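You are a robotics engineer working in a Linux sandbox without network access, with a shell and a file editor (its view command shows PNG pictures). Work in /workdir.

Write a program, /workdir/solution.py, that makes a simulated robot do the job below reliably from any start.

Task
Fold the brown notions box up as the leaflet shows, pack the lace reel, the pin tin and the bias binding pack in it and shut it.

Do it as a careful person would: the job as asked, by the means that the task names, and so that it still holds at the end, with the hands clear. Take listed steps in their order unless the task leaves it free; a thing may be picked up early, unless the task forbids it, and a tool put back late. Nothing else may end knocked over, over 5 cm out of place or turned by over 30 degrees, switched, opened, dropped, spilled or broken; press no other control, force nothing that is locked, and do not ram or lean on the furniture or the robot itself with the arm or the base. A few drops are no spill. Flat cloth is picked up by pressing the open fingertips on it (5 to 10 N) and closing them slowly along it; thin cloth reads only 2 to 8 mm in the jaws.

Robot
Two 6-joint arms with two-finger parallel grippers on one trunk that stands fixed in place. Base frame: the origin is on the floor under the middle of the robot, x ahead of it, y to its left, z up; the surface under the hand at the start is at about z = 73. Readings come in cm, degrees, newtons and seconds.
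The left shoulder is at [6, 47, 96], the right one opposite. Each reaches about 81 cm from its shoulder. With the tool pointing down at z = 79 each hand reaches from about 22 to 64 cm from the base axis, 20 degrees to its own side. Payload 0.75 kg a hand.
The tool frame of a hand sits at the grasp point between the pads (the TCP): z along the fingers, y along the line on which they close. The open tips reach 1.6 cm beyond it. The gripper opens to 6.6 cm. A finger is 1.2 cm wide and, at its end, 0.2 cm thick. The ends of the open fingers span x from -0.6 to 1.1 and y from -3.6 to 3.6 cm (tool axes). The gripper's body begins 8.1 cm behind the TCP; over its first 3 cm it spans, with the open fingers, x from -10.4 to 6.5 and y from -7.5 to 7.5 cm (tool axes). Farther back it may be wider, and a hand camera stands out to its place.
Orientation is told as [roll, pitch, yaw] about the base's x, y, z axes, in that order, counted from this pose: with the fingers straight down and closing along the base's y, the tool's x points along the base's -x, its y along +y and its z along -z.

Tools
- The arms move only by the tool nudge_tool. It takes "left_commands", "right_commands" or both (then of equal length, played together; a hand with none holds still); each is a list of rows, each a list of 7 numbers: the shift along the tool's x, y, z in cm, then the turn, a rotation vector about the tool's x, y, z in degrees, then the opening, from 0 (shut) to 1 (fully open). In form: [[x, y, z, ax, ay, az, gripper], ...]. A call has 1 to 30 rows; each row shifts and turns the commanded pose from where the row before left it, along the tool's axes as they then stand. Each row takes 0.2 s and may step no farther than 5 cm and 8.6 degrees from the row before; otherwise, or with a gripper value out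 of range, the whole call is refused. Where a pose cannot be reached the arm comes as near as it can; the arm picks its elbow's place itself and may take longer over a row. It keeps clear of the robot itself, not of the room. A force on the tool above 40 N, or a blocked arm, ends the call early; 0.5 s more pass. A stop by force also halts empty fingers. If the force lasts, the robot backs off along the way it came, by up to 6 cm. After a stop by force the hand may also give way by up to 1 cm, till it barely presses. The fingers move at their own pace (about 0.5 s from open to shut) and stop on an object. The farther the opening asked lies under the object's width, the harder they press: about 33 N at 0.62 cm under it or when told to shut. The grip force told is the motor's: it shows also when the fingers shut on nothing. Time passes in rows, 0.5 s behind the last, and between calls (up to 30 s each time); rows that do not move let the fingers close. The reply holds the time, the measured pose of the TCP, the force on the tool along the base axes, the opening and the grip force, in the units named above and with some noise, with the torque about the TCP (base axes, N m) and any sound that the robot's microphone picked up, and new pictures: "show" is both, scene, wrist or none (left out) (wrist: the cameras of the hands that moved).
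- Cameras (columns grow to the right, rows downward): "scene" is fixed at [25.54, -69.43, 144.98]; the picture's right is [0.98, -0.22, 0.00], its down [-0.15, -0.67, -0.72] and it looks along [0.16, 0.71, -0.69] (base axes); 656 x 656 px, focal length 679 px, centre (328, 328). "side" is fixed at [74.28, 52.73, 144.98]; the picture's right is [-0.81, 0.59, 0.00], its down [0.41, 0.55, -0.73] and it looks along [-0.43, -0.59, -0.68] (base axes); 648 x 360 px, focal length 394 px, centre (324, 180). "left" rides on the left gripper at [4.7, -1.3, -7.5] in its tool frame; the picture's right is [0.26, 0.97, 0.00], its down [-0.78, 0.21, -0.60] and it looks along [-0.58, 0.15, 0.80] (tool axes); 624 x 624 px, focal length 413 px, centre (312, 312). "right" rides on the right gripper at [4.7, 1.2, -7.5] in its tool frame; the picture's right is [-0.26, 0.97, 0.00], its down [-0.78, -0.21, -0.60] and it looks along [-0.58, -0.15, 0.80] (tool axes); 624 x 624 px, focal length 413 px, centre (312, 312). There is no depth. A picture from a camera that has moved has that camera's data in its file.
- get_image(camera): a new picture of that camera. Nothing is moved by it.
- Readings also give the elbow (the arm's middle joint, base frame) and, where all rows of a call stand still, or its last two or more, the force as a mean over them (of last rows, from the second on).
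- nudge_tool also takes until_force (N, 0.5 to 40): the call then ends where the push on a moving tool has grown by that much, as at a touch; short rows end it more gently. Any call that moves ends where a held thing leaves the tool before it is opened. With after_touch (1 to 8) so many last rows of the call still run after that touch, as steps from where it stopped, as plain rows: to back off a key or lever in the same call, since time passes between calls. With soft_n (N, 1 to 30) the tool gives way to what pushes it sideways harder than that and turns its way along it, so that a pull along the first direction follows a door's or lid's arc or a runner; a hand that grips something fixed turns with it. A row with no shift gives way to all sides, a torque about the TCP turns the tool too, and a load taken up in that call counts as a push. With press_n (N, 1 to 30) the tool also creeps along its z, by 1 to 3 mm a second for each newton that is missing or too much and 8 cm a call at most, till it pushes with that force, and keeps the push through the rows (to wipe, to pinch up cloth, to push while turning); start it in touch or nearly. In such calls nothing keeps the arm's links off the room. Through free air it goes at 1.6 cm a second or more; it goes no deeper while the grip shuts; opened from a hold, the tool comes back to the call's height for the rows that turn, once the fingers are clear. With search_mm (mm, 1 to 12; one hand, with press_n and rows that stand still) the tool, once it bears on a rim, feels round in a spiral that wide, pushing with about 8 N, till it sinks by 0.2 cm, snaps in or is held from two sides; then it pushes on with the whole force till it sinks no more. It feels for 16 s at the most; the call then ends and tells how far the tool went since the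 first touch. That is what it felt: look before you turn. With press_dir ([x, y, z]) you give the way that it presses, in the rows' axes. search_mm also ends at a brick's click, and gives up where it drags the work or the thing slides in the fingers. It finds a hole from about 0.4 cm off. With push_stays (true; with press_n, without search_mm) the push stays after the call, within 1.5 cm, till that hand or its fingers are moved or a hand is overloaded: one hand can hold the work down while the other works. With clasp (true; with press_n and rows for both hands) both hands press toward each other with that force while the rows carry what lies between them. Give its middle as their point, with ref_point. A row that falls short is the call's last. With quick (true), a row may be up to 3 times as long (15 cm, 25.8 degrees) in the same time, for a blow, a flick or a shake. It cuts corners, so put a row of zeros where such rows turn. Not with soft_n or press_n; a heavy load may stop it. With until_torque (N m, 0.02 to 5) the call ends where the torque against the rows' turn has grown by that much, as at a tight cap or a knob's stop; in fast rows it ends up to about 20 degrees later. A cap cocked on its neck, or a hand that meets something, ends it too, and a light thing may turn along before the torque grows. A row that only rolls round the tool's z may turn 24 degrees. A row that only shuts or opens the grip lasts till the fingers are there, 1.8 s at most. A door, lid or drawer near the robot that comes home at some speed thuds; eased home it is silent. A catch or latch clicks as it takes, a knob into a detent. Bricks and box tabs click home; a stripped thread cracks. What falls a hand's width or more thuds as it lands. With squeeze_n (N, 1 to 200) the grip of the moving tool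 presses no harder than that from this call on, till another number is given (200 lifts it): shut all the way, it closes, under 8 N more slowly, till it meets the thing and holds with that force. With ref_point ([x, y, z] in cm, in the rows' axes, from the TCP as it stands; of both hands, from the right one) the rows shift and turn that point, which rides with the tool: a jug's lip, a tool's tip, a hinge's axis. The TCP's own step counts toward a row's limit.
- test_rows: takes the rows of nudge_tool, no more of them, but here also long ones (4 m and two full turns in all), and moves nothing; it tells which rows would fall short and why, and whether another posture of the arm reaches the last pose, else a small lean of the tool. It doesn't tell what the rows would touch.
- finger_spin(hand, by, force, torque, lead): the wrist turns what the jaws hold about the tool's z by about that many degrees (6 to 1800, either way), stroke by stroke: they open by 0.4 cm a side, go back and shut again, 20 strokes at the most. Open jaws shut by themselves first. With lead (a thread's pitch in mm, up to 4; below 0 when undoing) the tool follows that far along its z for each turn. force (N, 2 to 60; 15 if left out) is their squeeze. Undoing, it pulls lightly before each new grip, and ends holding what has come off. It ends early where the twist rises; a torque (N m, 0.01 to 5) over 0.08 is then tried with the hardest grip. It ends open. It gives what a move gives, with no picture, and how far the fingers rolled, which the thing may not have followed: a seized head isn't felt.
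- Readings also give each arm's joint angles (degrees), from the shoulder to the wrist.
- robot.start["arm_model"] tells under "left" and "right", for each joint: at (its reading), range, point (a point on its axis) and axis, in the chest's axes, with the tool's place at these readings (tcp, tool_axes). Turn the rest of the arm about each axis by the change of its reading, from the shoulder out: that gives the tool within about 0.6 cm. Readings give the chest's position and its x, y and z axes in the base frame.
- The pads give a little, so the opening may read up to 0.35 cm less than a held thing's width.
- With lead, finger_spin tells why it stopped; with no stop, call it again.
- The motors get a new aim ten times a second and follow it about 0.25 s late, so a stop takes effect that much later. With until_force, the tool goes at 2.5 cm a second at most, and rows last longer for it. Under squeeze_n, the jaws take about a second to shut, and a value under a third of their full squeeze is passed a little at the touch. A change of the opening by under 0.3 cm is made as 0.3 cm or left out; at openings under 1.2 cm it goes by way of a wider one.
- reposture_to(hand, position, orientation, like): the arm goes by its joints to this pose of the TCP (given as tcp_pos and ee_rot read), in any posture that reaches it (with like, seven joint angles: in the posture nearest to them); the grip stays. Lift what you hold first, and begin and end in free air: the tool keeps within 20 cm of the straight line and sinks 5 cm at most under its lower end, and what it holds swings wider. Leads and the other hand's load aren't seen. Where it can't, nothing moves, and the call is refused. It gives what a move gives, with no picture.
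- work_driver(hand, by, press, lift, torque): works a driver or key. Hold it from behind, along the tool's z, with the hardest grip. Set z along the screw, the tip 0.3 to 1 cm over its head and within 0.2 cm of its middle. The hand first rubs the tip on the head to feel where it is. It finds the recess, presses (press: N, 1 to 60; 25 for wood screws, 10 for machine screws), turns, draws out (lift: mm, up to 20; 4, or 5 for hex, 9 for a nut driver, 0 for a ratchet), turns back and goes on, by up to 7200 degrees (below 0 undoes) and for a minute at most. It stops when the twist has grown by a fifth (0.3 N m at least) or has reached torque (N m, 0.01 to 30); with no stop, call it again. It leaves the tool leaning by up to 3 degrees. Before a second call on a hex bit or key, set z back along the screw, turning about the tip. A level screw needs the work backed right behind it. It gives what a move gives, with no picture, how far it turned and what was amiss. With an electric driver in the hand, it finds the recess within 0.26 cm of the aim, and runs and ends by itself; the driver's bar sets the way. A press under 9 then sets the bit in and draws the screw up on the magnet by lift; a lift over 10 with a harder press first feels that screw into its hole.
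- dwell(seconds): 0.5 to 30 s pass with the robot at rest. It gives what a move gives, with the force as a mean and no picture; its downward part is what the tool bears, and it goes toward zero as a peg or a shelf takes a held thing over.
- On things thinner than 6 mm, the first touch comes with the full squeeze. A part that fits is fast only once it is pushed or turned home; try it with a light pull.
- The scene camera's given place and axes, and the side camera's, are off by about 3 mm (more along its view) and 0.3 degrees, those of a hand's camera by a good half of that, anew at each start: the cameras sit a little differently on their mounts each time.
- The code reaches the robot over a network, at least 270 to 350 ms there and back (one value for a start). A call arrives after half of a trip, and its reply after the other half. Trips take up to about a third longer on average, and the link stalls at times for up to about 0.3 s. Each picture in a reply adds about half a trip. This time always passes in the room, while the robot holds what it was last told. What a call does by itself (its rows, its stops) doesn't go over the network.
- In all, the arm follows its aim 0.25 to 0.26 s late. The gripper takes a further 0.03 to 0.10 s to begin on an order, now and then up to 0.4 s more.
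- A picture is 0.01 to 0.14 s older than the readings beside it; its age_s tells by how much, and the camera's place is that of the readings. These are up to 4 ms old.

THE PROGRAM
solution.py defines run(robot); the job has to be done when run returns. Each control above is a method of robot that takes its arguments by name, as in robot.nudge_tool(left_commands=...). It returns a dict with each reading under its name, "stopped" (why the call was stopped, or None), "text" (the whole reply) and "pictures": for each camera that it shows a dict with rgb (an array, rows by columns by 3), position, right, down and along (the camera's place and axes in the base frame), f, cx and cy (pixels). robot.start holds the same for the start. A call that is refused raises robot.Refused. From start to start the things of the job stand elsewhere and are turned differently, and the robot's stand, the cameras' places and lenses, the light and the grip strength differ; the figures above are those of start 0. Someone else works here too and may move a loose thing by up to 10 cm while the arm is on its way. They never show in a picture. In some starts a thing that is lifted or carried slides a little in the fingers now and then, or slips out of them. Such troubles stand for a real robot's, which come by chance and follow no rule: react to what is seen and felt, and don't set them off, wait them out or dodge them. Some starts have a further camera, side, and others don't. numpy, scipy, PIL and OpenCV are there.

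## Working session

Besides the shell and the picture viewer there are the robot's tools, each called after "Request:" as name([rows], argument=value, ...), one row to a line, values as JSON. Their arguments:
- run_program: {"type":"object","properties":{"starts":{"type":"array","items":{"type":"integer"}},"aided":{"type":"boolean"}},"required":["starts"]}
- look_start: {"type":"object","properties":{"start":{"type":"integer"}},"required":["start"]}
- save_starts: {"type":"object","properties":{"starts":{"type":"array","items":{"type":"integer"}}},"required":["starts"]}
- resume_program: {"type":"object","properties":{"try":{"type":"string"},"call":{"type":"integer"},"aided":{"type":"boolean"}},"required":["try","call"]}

Start 0 reads:
time_s: 0.0
left_tcp_pos: [32.72, 13.23, 101.47]
left_ee_rot: [0.7, 0.6, -0.2]
left_ft_force: [0.0, -0.2, 0.1]
left_torque: [-0.03, -0.03, -0.01]
left_width: 6.59
left_gripper_force: 0.2
left_joint angles: [51.7, 14.8, 0.0, 79.0, 0.0, 87.0, 51.4]
left_elbow: [14.31, 36.48, 123.51]
right_tcp_pos: [37.99, -17.09, 96.72]
right_ee_rot: [-0.7, 0.6, 0.2]
right_ft_force: [-0.4, -0.4, 0.2]
right_torque: [0.0, -0.03, -0.02]
right_width: 6.59
right_gripper_force: 0.1
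right_joint angles: [43.1, 17.6, 0.0, 84.2, 0.0, 79.2, 42.9]
right_elbow: [16.79, -36.89, 122.78]
chest position: [-0.01, -0.0, 95.99]
chest axes: [[1.0, 0.0, 0.0], [0.0, 1.0, 0.0], [0.0, 0.0, 1.0]]
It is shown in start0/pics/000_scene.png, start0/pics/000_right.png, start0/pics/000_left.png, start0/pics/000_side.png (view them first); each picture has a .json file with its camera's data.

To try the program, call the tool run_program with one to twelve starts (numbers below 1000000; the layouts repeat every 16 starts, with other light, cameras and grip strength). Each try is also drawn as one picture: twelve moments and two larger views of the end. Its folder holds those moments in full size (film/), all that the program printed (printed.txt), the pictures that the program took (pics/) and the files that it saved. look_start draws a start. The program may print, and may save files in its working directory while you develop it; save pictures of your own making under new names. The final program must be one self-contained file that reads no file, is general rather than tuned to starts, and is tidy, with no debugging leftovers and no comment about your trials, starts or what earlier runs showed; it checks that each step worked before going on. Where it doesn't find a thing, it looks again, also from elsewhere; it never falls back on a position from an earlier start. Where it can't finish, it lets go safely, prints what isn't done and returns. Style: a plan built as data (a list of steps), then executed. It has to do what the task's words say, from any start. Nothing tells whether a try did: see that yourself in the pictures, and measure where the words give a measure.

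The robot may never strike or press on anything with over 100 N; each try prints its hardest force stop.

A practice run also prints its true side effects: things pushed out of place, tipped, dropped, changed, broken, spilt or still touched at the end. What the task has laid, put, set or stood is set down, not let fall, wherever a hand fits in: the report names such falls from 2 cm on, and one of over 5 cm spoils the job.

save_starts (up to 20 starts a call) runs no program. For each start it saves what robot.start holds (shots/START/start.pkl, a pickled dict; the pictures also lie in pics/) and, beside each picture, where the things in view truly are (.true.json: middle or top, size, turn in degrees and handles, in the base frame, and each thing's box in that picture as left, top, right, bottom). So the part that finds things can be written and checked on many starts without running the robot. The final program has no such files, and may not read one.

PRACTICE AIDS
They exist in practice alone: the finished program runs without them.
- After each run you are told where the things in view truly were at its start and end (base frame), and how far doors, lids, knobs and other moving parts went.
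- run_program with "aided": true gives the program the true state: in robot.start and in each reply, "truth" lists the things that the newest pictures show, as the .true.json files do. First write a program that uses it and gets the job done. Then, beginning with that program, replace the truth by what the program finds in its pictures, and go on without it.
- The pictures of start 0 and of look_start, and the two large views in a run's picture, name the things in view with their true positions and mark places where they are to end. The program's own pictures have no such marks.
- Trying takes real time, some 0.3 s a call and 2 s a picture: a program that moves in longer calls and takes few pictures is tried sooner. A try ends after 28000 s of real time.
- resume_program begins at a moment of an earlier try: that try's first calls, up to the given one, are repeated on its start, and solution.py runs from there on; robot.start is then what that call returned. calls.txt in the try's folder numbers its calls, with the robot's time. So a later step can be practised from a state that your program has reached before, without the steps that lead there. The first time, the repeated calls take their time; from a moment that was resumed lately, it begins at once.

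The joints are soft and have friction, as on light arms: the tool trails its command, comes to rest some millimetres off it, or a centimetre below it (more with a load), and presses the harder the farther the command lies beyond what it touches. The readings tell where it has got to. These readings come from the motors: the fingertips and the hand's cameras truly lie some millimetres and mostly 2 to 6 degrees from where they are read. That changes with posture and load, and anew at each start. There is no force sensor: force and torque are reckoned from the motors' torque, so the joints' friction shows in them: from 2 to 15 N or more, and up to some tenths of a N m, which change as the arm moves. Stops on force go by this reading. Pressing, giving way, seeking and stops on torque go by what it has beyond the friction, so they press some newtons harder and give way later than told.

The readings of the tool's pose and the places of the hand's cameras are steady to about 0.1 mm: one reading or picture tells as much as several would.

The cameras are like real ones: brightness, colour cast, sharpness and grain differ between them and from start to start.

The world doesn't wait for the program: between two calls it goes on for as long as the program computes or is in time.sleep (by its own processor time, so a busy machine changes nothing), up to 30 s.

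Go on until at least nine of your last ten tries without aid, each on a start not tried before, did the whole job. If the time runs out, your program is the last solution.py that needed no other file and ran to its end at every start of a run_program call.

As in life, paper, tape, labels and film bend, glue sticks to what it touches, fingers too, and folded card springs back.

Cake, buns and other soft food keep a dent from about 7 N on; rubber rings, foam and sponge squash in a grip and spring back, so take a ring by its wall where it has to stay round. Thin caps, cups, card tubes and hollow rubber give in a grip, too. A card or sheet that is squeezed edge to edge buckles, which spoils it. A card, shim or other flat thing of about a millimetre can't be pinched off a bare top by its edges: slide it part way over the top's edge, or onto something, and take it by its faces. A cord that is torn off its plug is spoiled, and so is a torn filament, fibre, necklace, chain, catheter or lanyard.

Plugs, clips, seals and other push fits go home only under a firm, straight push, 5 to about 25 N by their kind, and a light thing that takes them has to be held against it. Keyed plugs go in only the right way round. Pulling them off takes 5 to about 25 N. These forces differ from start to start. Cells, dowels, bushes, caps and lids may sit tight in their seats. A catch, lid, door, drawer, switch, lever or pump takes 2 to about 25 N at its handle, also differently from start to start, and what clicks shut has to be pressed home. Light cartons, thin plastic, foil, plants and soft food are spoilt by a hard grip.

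```bash
cd /workdir; ls -laR . | head -50; cat start0/pics/*.json; nproc; free -g; python3 -V
```

```text
.:
total 16
drwxr-xr-x  4 agent agent 4096 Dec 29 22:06 .
drwxr-xr-x 22 root  root  4096 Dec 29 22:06 ..
drwxr-xr-x  2 agent agent 4096 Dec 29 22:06 pics
drwxr-xr-x  3 agent agent 4096 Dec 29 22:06 start0

./pics:
total 8
drwxr-xr-x 2 agent agent 4096 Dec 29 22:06 .
drwxr-xr-x 4 agent agent 4096 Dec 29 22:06 ..

./start0:
total 12
drwxr-xr-x 3 agent agent 4096 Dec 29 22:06 .
drwxr-xr-x 4 agent agent 4096 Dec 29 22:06 ..
drwxr-xr-x 2 agent agent 4096 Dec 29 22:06 pics

./start0/pics:
total 2052
drwxr-xr-x 2 agent agent   4096 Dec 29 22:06 .
drwxr-xr-x 3 agent agent   4096 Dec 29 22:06 ..
-rw-r--r-- 1 agent agent    196 Jan  1  1970 000_left.json
-rw-r--r-- 1 agent agent 611321 Jan  1  1970 000_left.png
-rw-r--r-- 1 agent agent    198 Jan  1  1970 000_right.json
-rw-r--r-- 1 agent agent 480580 Jan  1  1970 000_right.png
-rw-r--r-- 1 agent agent    197 Jan  1  1970 000_scene.json
-rw-r--r-- 1 agent agent 577475 Jan  1  1970 000_scene.png
-rw-r--r-- 1 agent agent    196 Jan  1  1970 000_side.json
-rw-r--r-- 1 agent agent 400427 Jan  1  1970 000_side.png
{"position": [28.09, 11.81, 109.01], "right": [-0.2522, 0.9676, 0.0158], "down": [0.7826, 0.1943, 0.5915], "along": [0.5692, 0.1614, -0.8062], "f": 412.8, "cx": 312.0, "cy": 312.0, "age_s": 0.035}{"position": [33.34, -15.78, 104.21], "right": [0.2532, 0.9674, -0.0132], "down": [0.7835, -0.197, 0.5893], "along": [0.5675, -0.1595, -0.8078], "f": 412.8, "cx": 312.0, "cy": 312.0, "age_s": 0.046}{"position": [25.54, -69.43, 144.98], "right": [0.9757, -0.2193, 0.0], "down": [-0.1512, -0.6729, -0.7241], "along": [0.1588, 0.7065, -0.6896], "f": 679.2, "cx": 328.0, "cy": 328.0, "age_s": 0.036}{"position": [74.28, 52.73, 144.98],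 "right": [-0.8051, 0.5931, 0.0], "down": [0.4055, 0.5504, -0.7298], "along": [-0.4329, -0.5875, -0.6837], "f": 394.1, "cx": 324.0, "cy": 180.0, "age_s": 0.016}2
               total        used        free      shared  buff/cache   available
Mem:               3           0           3           0           0           3
Swap:              0           0           0
Python 3.13.15
```

View /workdir/start0/pics/000_scene.png

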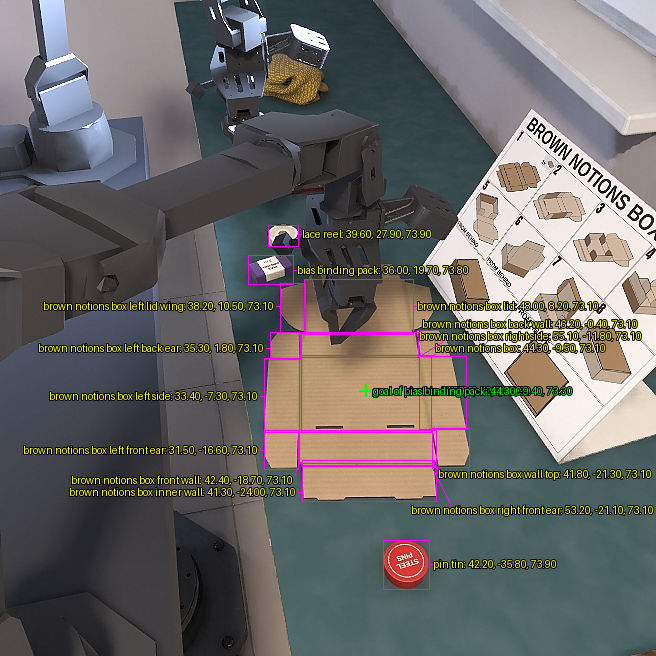

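View /workdir/start0/pics/000_right.png

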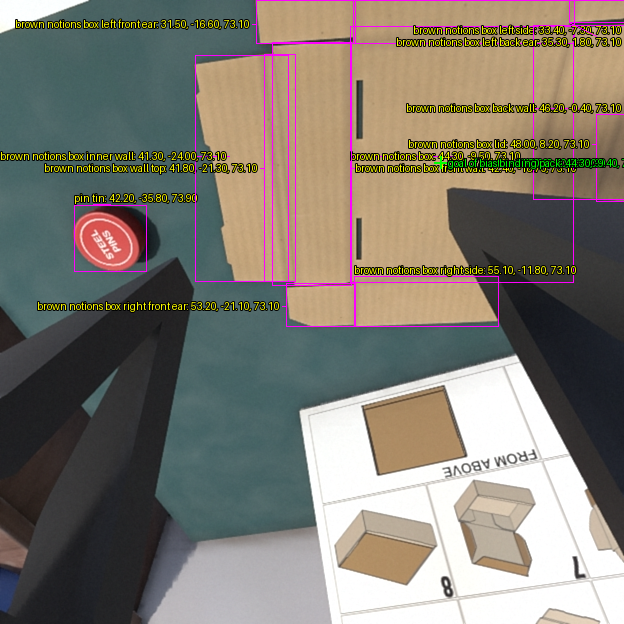

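View /workdir/start0/pics/000_left.png

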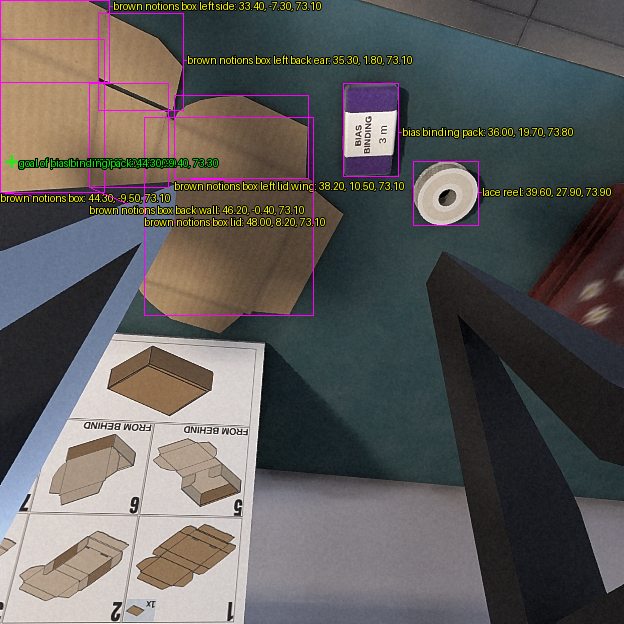

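View /workdir/start0/pics/000_side.png

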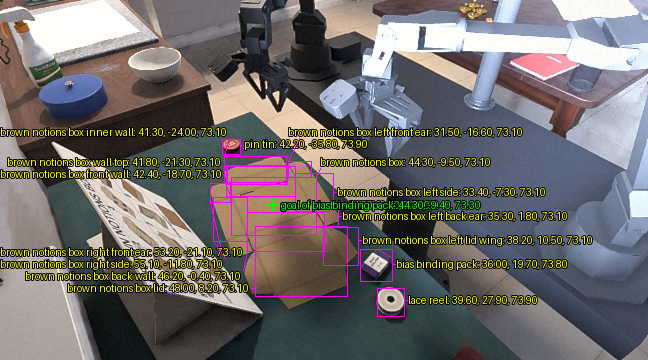

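Request:
save_starts(starts=[0,1,2,3,4,5,6,7,8,9,10,11,12,13,14,15])

```text
shots/0: start.pkl, pics/000_scene.true.json, pics/000_right.true.json, pics/000_left.true.json, pics/000_side.true.json
shots/1: start.pkl, pics/000_scene.true.json, pics/000_right.true.json, pics/000_left.true.json, pics/000_side.true.json
shots/2: start.pkl, pics/000_scene.true.json, pics/000_right.true.json, pics/000_left.true.json, pics/000_side.true.json
shots/3: start.pkl, pics/000_scene.true.json, pics/000_right.true.json, pics/000_left.true.json, pics/000_side.true.json
shots/4: start.pkl, pics/000_scene.true.json, pics/000_right.true.json, pics/000_left.true.json, pics/000_side.true.json
shots/5: start.pkl, pics/000_scene.true.json, pics/000_right.true.json, pics/000_left.true.json, pics/000_side.true.json
shots/6: start.pkl, pics/000_scene.true.json, pics/000_right.true.json, pics/000_left.true.json, pics/000_side.true.json
shots/7: start.pkl, pics/000_scene.true.json, pics/000_right.true.json, pics/000_left.true.json, pics/000_side.true.json
shots/8: start.pkl, pics/000_scene.true.json, pics/000_right.true.json, pics/000_left.true.json, pics/000_side.true.json
shots/9: start.pkl, pics/000_scene.true.json, pics/000_right.true.json, pics/000_left.true.json, pics/000_side.true.json
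shots/10: start.pkl, pics/000_scene.true.json, pics/000_right.true.json, pics/000_left.true.json, pics/000_side.true.json
shots/11: start.pkl, pics/000_scene.true.json, pics/000_right.true.json, pics/000_left.true.json, pics/000_side.true.json
shots/12: start.pkl, pics/000_scene.true.json, pics/000_right.true.json, pics/000_left.true.json, pics/000_side.true.json
shots/13: start.pkl, pics/000_scene.true.json, pics/000_right.true.json, pics/000_left.true.json, pics/000_side.true.json
shots/14: start.pkl, pics/000_scene.true.json, pics/000_right.true.json, pics/000_left.true.json, pics/000_side.true.json
shots/15: start.pkl, pics/000_scene.true.json, pics/000_right.true.json, pics/000_left.true.json, pics/000_side.true.json
```

```bash
cd /workdir; ls -R shots | head -40; pip list 2>/dev/null
```

```text
shots:
0
1
10
11
12
13
14
15
2
3
4
5
6
7
8
9

shots/0:
pics
start.pkl

shots/0/pics:
000_left.json
000_left.png
000_left.true.json
000_right.json
000_right.png
000_right.true.json
000_scene.json
000_scene.png
000_scene.true.json
000_side.json
000_side.png
000_side.true.json

shots/1:
pics
start.pkl
```

```bash
cd /workdir; cat shots/0/pics/000_scene.true.json; echo; python3 -c "
import pickle
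d=pickle.load(open('shots/0/start.pkl','rb'))
for k,v in d.items():
    if k=='pictures': print({c:list(x.keys()) for c,x in v.items()})
    else: print(k,repr(v))
"; python3 -c "
import cv2,scipy,numpy;print(cv2.__version__,scipy.__version__,numpy.__version__)"; python3 -c "import matplotlib"; python3 -c "import mujoco"; which gcc g++
```

```text
{"time_s": 0.0, "things": [{"name": "brown notions box", "centre": [44.3, -9.5, 73.1], "size": [17.3, 13.8, 0.3], "yaw": -12.0, "tilt": 0, "foot_top_z": [73.0, 73.3], "box": [299, 355, 431, 432]}, {"name": "lace reel", "centre": [39.6, 27.9, 73.9], "size": [5.2, 5.2, 1.8], "yaw": -58.0, "tilt": 0, "foot_top_z": [73.0, 74.8], "box": [268, 225, 298, 246]}, {"name": "brown notions box inside", "top": [44.3, -9.4, 73.3], "size": [14.6, 10.1], "yaw": -12.0}, {"name": "pin tin", "centre": [42.2, -35.8, 73.9], "size": [5.0, 5.0, 1.8], "yaw": -175.0, "tilt": 0, "foot_top_z": [73.0, 74.8], "box": [383, 540, 429, 589]}, {"name": "bias binding pack", "centre": [36.0, 19.7, 73.8], "size": [6.8, 4.0, 1.7], "yaw": -165.0, "tilt": 0, "foot_top_z": [73.0, 74.7], "box": [248, 255, 293, 284]}, {"name": "brown notions box front wall", "centre": [42.4, -18.7, 73.1], "moves": "turns", "axis": [-0.98, 0.2, 0.0], "pivot": [42.9, -16.3, 73.1], "now": -0.0, "shut_open": [90.0, 0.0], "box": [299, 430, 436, 463]}, {"name": "brown notions box wall top", "centre": [41.8, -21.3, 73.1], "moves": "turns", "axis": [-0.98, 0.2, 0.0], "pivot": [41.9, -21.0, 73.1], "now": -0.0, "shut_open": [90.0, 0.0], "box": [302, 460, 434, 466]}, {"name": "brown notions box left front ear", "centre": [31.5, -16.6, 73.1], "handles": [[32.0, -19.0, 73.1]], "moves": "turns", "axis": [-0.98, 0.2, 0.0], "pivot": [32.0, -13.7, 73.1], "now": -0.0, "shut_open": [90.0, 0.0], "box": [264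, 430, 298, 469]}, {"name": "brown notions box inner wall", "centre": [41.3, -24.0, 73.1], "handles": [[40.9, -25.5, 73.1]], "moves": "turns", "axis": [-0.98, 0.2, 0.0], "pivot": [41.7, -21.7, 73.1], "now": 0.0, "shut_open": [90.0, 0.0], "box": [302, 465, 436, 501]}, {"name": "brown notions box left side", "centre": [33.4, -7.3, 73.1], "moves": "turns", "axis": [0.2, 0.98, 0.0], "pivot": [35.8, -7.8, 73.1], "now": 0.0, "shut_open": [90.0, 0.0], "box": [264, 358, 301, 432]}, {"name": "brown notions box right front ear", "centre": [53.2, -21.1, 73.1], "handles": [[52.3, -23.2, 73.1]], "moves": "turns", "axis": [-0.98, 0.2, 0.0], "pivot": [53.8, -18.2, 73.1], "now": -0.0, "shut_open": [90.0, 0.0], "box": [432, 428, 469, 467]}, {"name": "brown notions box left lid wing", "centre": [38.2, 10.5, 73.1], "handles": [[37.1, 11.9, 73.1]], "moves": "turns", "axis": [0.2, 0.98, 0.0], "pivot": [39.9, 9.9, 73.1], "now": 0.0, "shut_open": [90.0, 0.0], "box": [280, 283, 305, 332]}, {"name": "brown notions box right side", "centre": [55.1, -11.8, 73.1], "moves": "turns", "axis": [-0.2, -0.98, 0.0], "pivot": [52.7, -11.3, 73.1], "now": 0.0, "shut_open": [90.0, 0.0], "box": [419, 356, 466, 429]}, {"name": "brown notions box back wall", "centre": [46.2, -0.4, 73.1], "moves": "turns", "axis": [0.98, -0.2, 0.0], "pivot": [45.7, -2.8, 73.1], "now": -0.0, "shut_open": [90.0, 0.0], "box": [301, 332, 418, 357]}, {"name": "brown notions box left back ear", "centre": [35.3, 1.8, 73.1], "handles": [[36.7, 3.6, 73.1]], "moves": "turns", "axis": [0.98, -0.2, 0.0], "pivot": [34.7, -0.8, 73.1], "now": 0.0, "shut_open": [90.0, 0.0], "box": [270, 332, 300, 359]}, {"name": "brown notions box lid", "centre": [48.0, 8.2, 73.1], "moves": "turns", "axis": [0.98, -0.2, 0.0], "pivot": [46.7, 1.9, 73.1], "now": -0.0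, "shut_open": [90.0, 0.0], "box": [304, 279, 413, 334]}]}
stopped None
text 'time_s: 0.0\nleft_tcp_pos: [32.72, 13.23, 101.47]\nleft_ee_rot: [0.7, 0.6, -0.2]\nleft_ft_force: [0.0, -0.2, 0.1]\nleft_torque: [-0.03, -0.03, -0.01]\nleft_width: 6.59\nleft_gripper_force: 0.2\nleft_joint angles: [51.7, 14.8, 0.0, 79.0, 0.0, 87.0, 51.4]\nleft_elbow: [14.31, 36.48, 123.51]\nright_tcp_pos: [37.99, -17.09, 96.72]\nright_ee_rot: [-0.7, 0.6, 0.2]\nright_ft_force: [-0.4, -0.4, 0.2]\nright_torque: [0.0, -0.03, -0.02]\nright_width: 6.59\nright_gripper_force: 0.1\nright_joint angles: [43.1, 17.6, 0.0, 84.2, 0.0, 79.2, 42.9]\nright_elbow: [16.79, -36.89, 122.78]\nchest position: [-0.01, -0.0, 95.99]\nchest axes: [[1.0, 0.0, 0.0], [0.0, 1.0, 0.0], [0.0, 0.0, 1.0]]'
time_s 0.0
left_tcp_pos [32.72, 13.23, 101.47]
left_ee_rot [0.7, 0.6, -0.2]
left_ft_force [0.0, -0.2, 0.1]
left_torque [-0.03, -0.03, -0.01]
left_width 6.59
left_gripper_force 0.2
left_joint angles [51.7, 14.8, 0.0, 79.0, 0.0, 87.0, 51.4]
left_elbow [14.31, 36.48, 123.51]
right_tcp_pos [37.99, -17.09, 96.72]
right_ee_rot [-0.7, 0.6, 0.2]
right_ft_force [-0.4, -0.4, 0.2]
right_torque [0.0, -0.03, -0.02]
right_width 6.59
right_gripper_force 0.1
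right_joint angles [43.1, 17.6, 0.0, 84.2, 0.0, 79.2, 42.9]
right_elbow [16.79, -36.89, 122.78]
chest position [-0.01, -0.0, 95.99]
chest axes [[1.0, 0.0, 0.0], [0.0, 1.0, 0.0], [0.0, 0.0, 1.0]]
{'scene': ['position', 'right', 'down', 'along', 'f', 'cx', 'cy', 'age_s', 'rgb'], 'right': ['position', 'right', 'down', 'along', 'f', 'cx', 'cy', 'age_s', 'rgb'], 'left': ['position', 'right', 'down', 'along', 'f', 'cx', 'cy', 'age_s', 'rgb'], 'side': ['position', 'right', 'down', 'along', 'f', 'cx', 'cy', 'age_s', 'rgb']}
arm_model {'left': {'at': [51.65, 14.85, 0.0, 79.03, 0.03, 87.04, 51.42], 'range': [[-175.0, 175.0], [-104.0, 70.0], [0.0, 0.0], [2.0, 178.0], [-175.0, 175.0], [-105.0, 126.0], [-175.0, 175.0]], 'point': [[6.0, 47.0, -4.8], [6.0, 47.0, 0.0], [6.0, 47.0, 0.0], [14.34, 36.46, 27.47], [26.72, 20.81, 26.12], [32.91, 12.98, 25.44], [32.8, 13.11, 14.97]], 'axis': [[0.0, 0.0, -1.0], [0.7843, 0.6204, 0.0], [0.0, 0.0, 0.0], [0.7843, 0.6204, 0.0], [-0.619, 0.7825, 0.0677], [0.7842, 0.6204, -0.0005], [0.0104, -0.0123, 0.9999]], 'slides': [False, False, False, False, False, False, False], 'tcp': [32.71, 13.23, 5.47], 'tool_axes': [[-0.9999, 0.0031, 0.0096], [0.0032, 0.9999, 0.0123], [-0.0096, 0.0123, -0.9999]]}, 'right': {'at': [43.11, 17.58, 0.0, 84.16, -0.04, 79.23, 42.87], 'range': [[-175.0, 175.0], [-104.0, 70.0], [0.0, 0.0], [2.0, 178.0], [-175.0, 175.0], [-105.0, 126.0], [-175.0, 175.0]], 'point': [[6.0, -47.0, -4.8], [6.0, -47.0, 0.0], [6.0, -47.0, 0.0], [16.76, -36.93, 26.8], [31.06, -23.55, 22.73], [38.2, -16.86, 20.69], [38.08, -16.98, 10.22]], 'axis': [[0.0, 0.0, 1.0], [-0.6834, 0.7301, 0.0], [0.0, 0.0, 0.0], [-0.6834, 0.7301, 0.0], [0.7148, 0.6691, -0.2036], [-0.6835, 0.73, -0.0008], [-0.012, -0.0123, -0.9999]], 'slides': [False, False, False, False, False, False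, False], 'tcp': [37.97, -17.1, 0.72], 'tool_axes': [[-0.9999, -0.0034, 0.0112], [-0.0035, 0.9999, -0.0122], [-0.0112, -0.0123, -0.9999]]}}
4.12.0 1.16.1 2.3.5Traceback (most recent call last):
  File "<string>", line 1, in <module>
    import matplotlib
ModuleNotFoundError: No module named 'matplotlib'
which: no gcc in (/usr/local/sbin:/usr/local/bin:/usr/sbin:/usr/bin:/sbin:/bin)
which: no g++ in (/usr/local/sbin:/usr/local/bin:/usr/sbin:/usr/bin:/sbin:/bin)
```

```bash
cd /workdir; mkdir -p tmp; python3 -c "
from PIL import Image
for n,rs in enumerate([range(0,4),range(4,8),range(8,12),range(12,16)]):
    im=Image.new('RGB',(1312,1312))
    for k,i in enumerate(rs):
        a=Image.open(f'shots/{i}/pics/000_scene.png'); print(i,a.size)
        im.paste(a,((k%2)*656,(k//2)*656))
    im.save(f'tmp/m{n}.png')
"
```

```text
0 (656, 656)
1 (656, 656)
2 (656, 656)
3 (656, 656)
4 (656, 656)
5 (656, 656)
6 (656, 656)
7 (656, 656)
8 (656, 656)
9 (656, 656)
10 (656, 656)
11 (656, 656)
12 (656, 656)
13 (656, 656)
14 (656, 656)
15 (656, 656)
```

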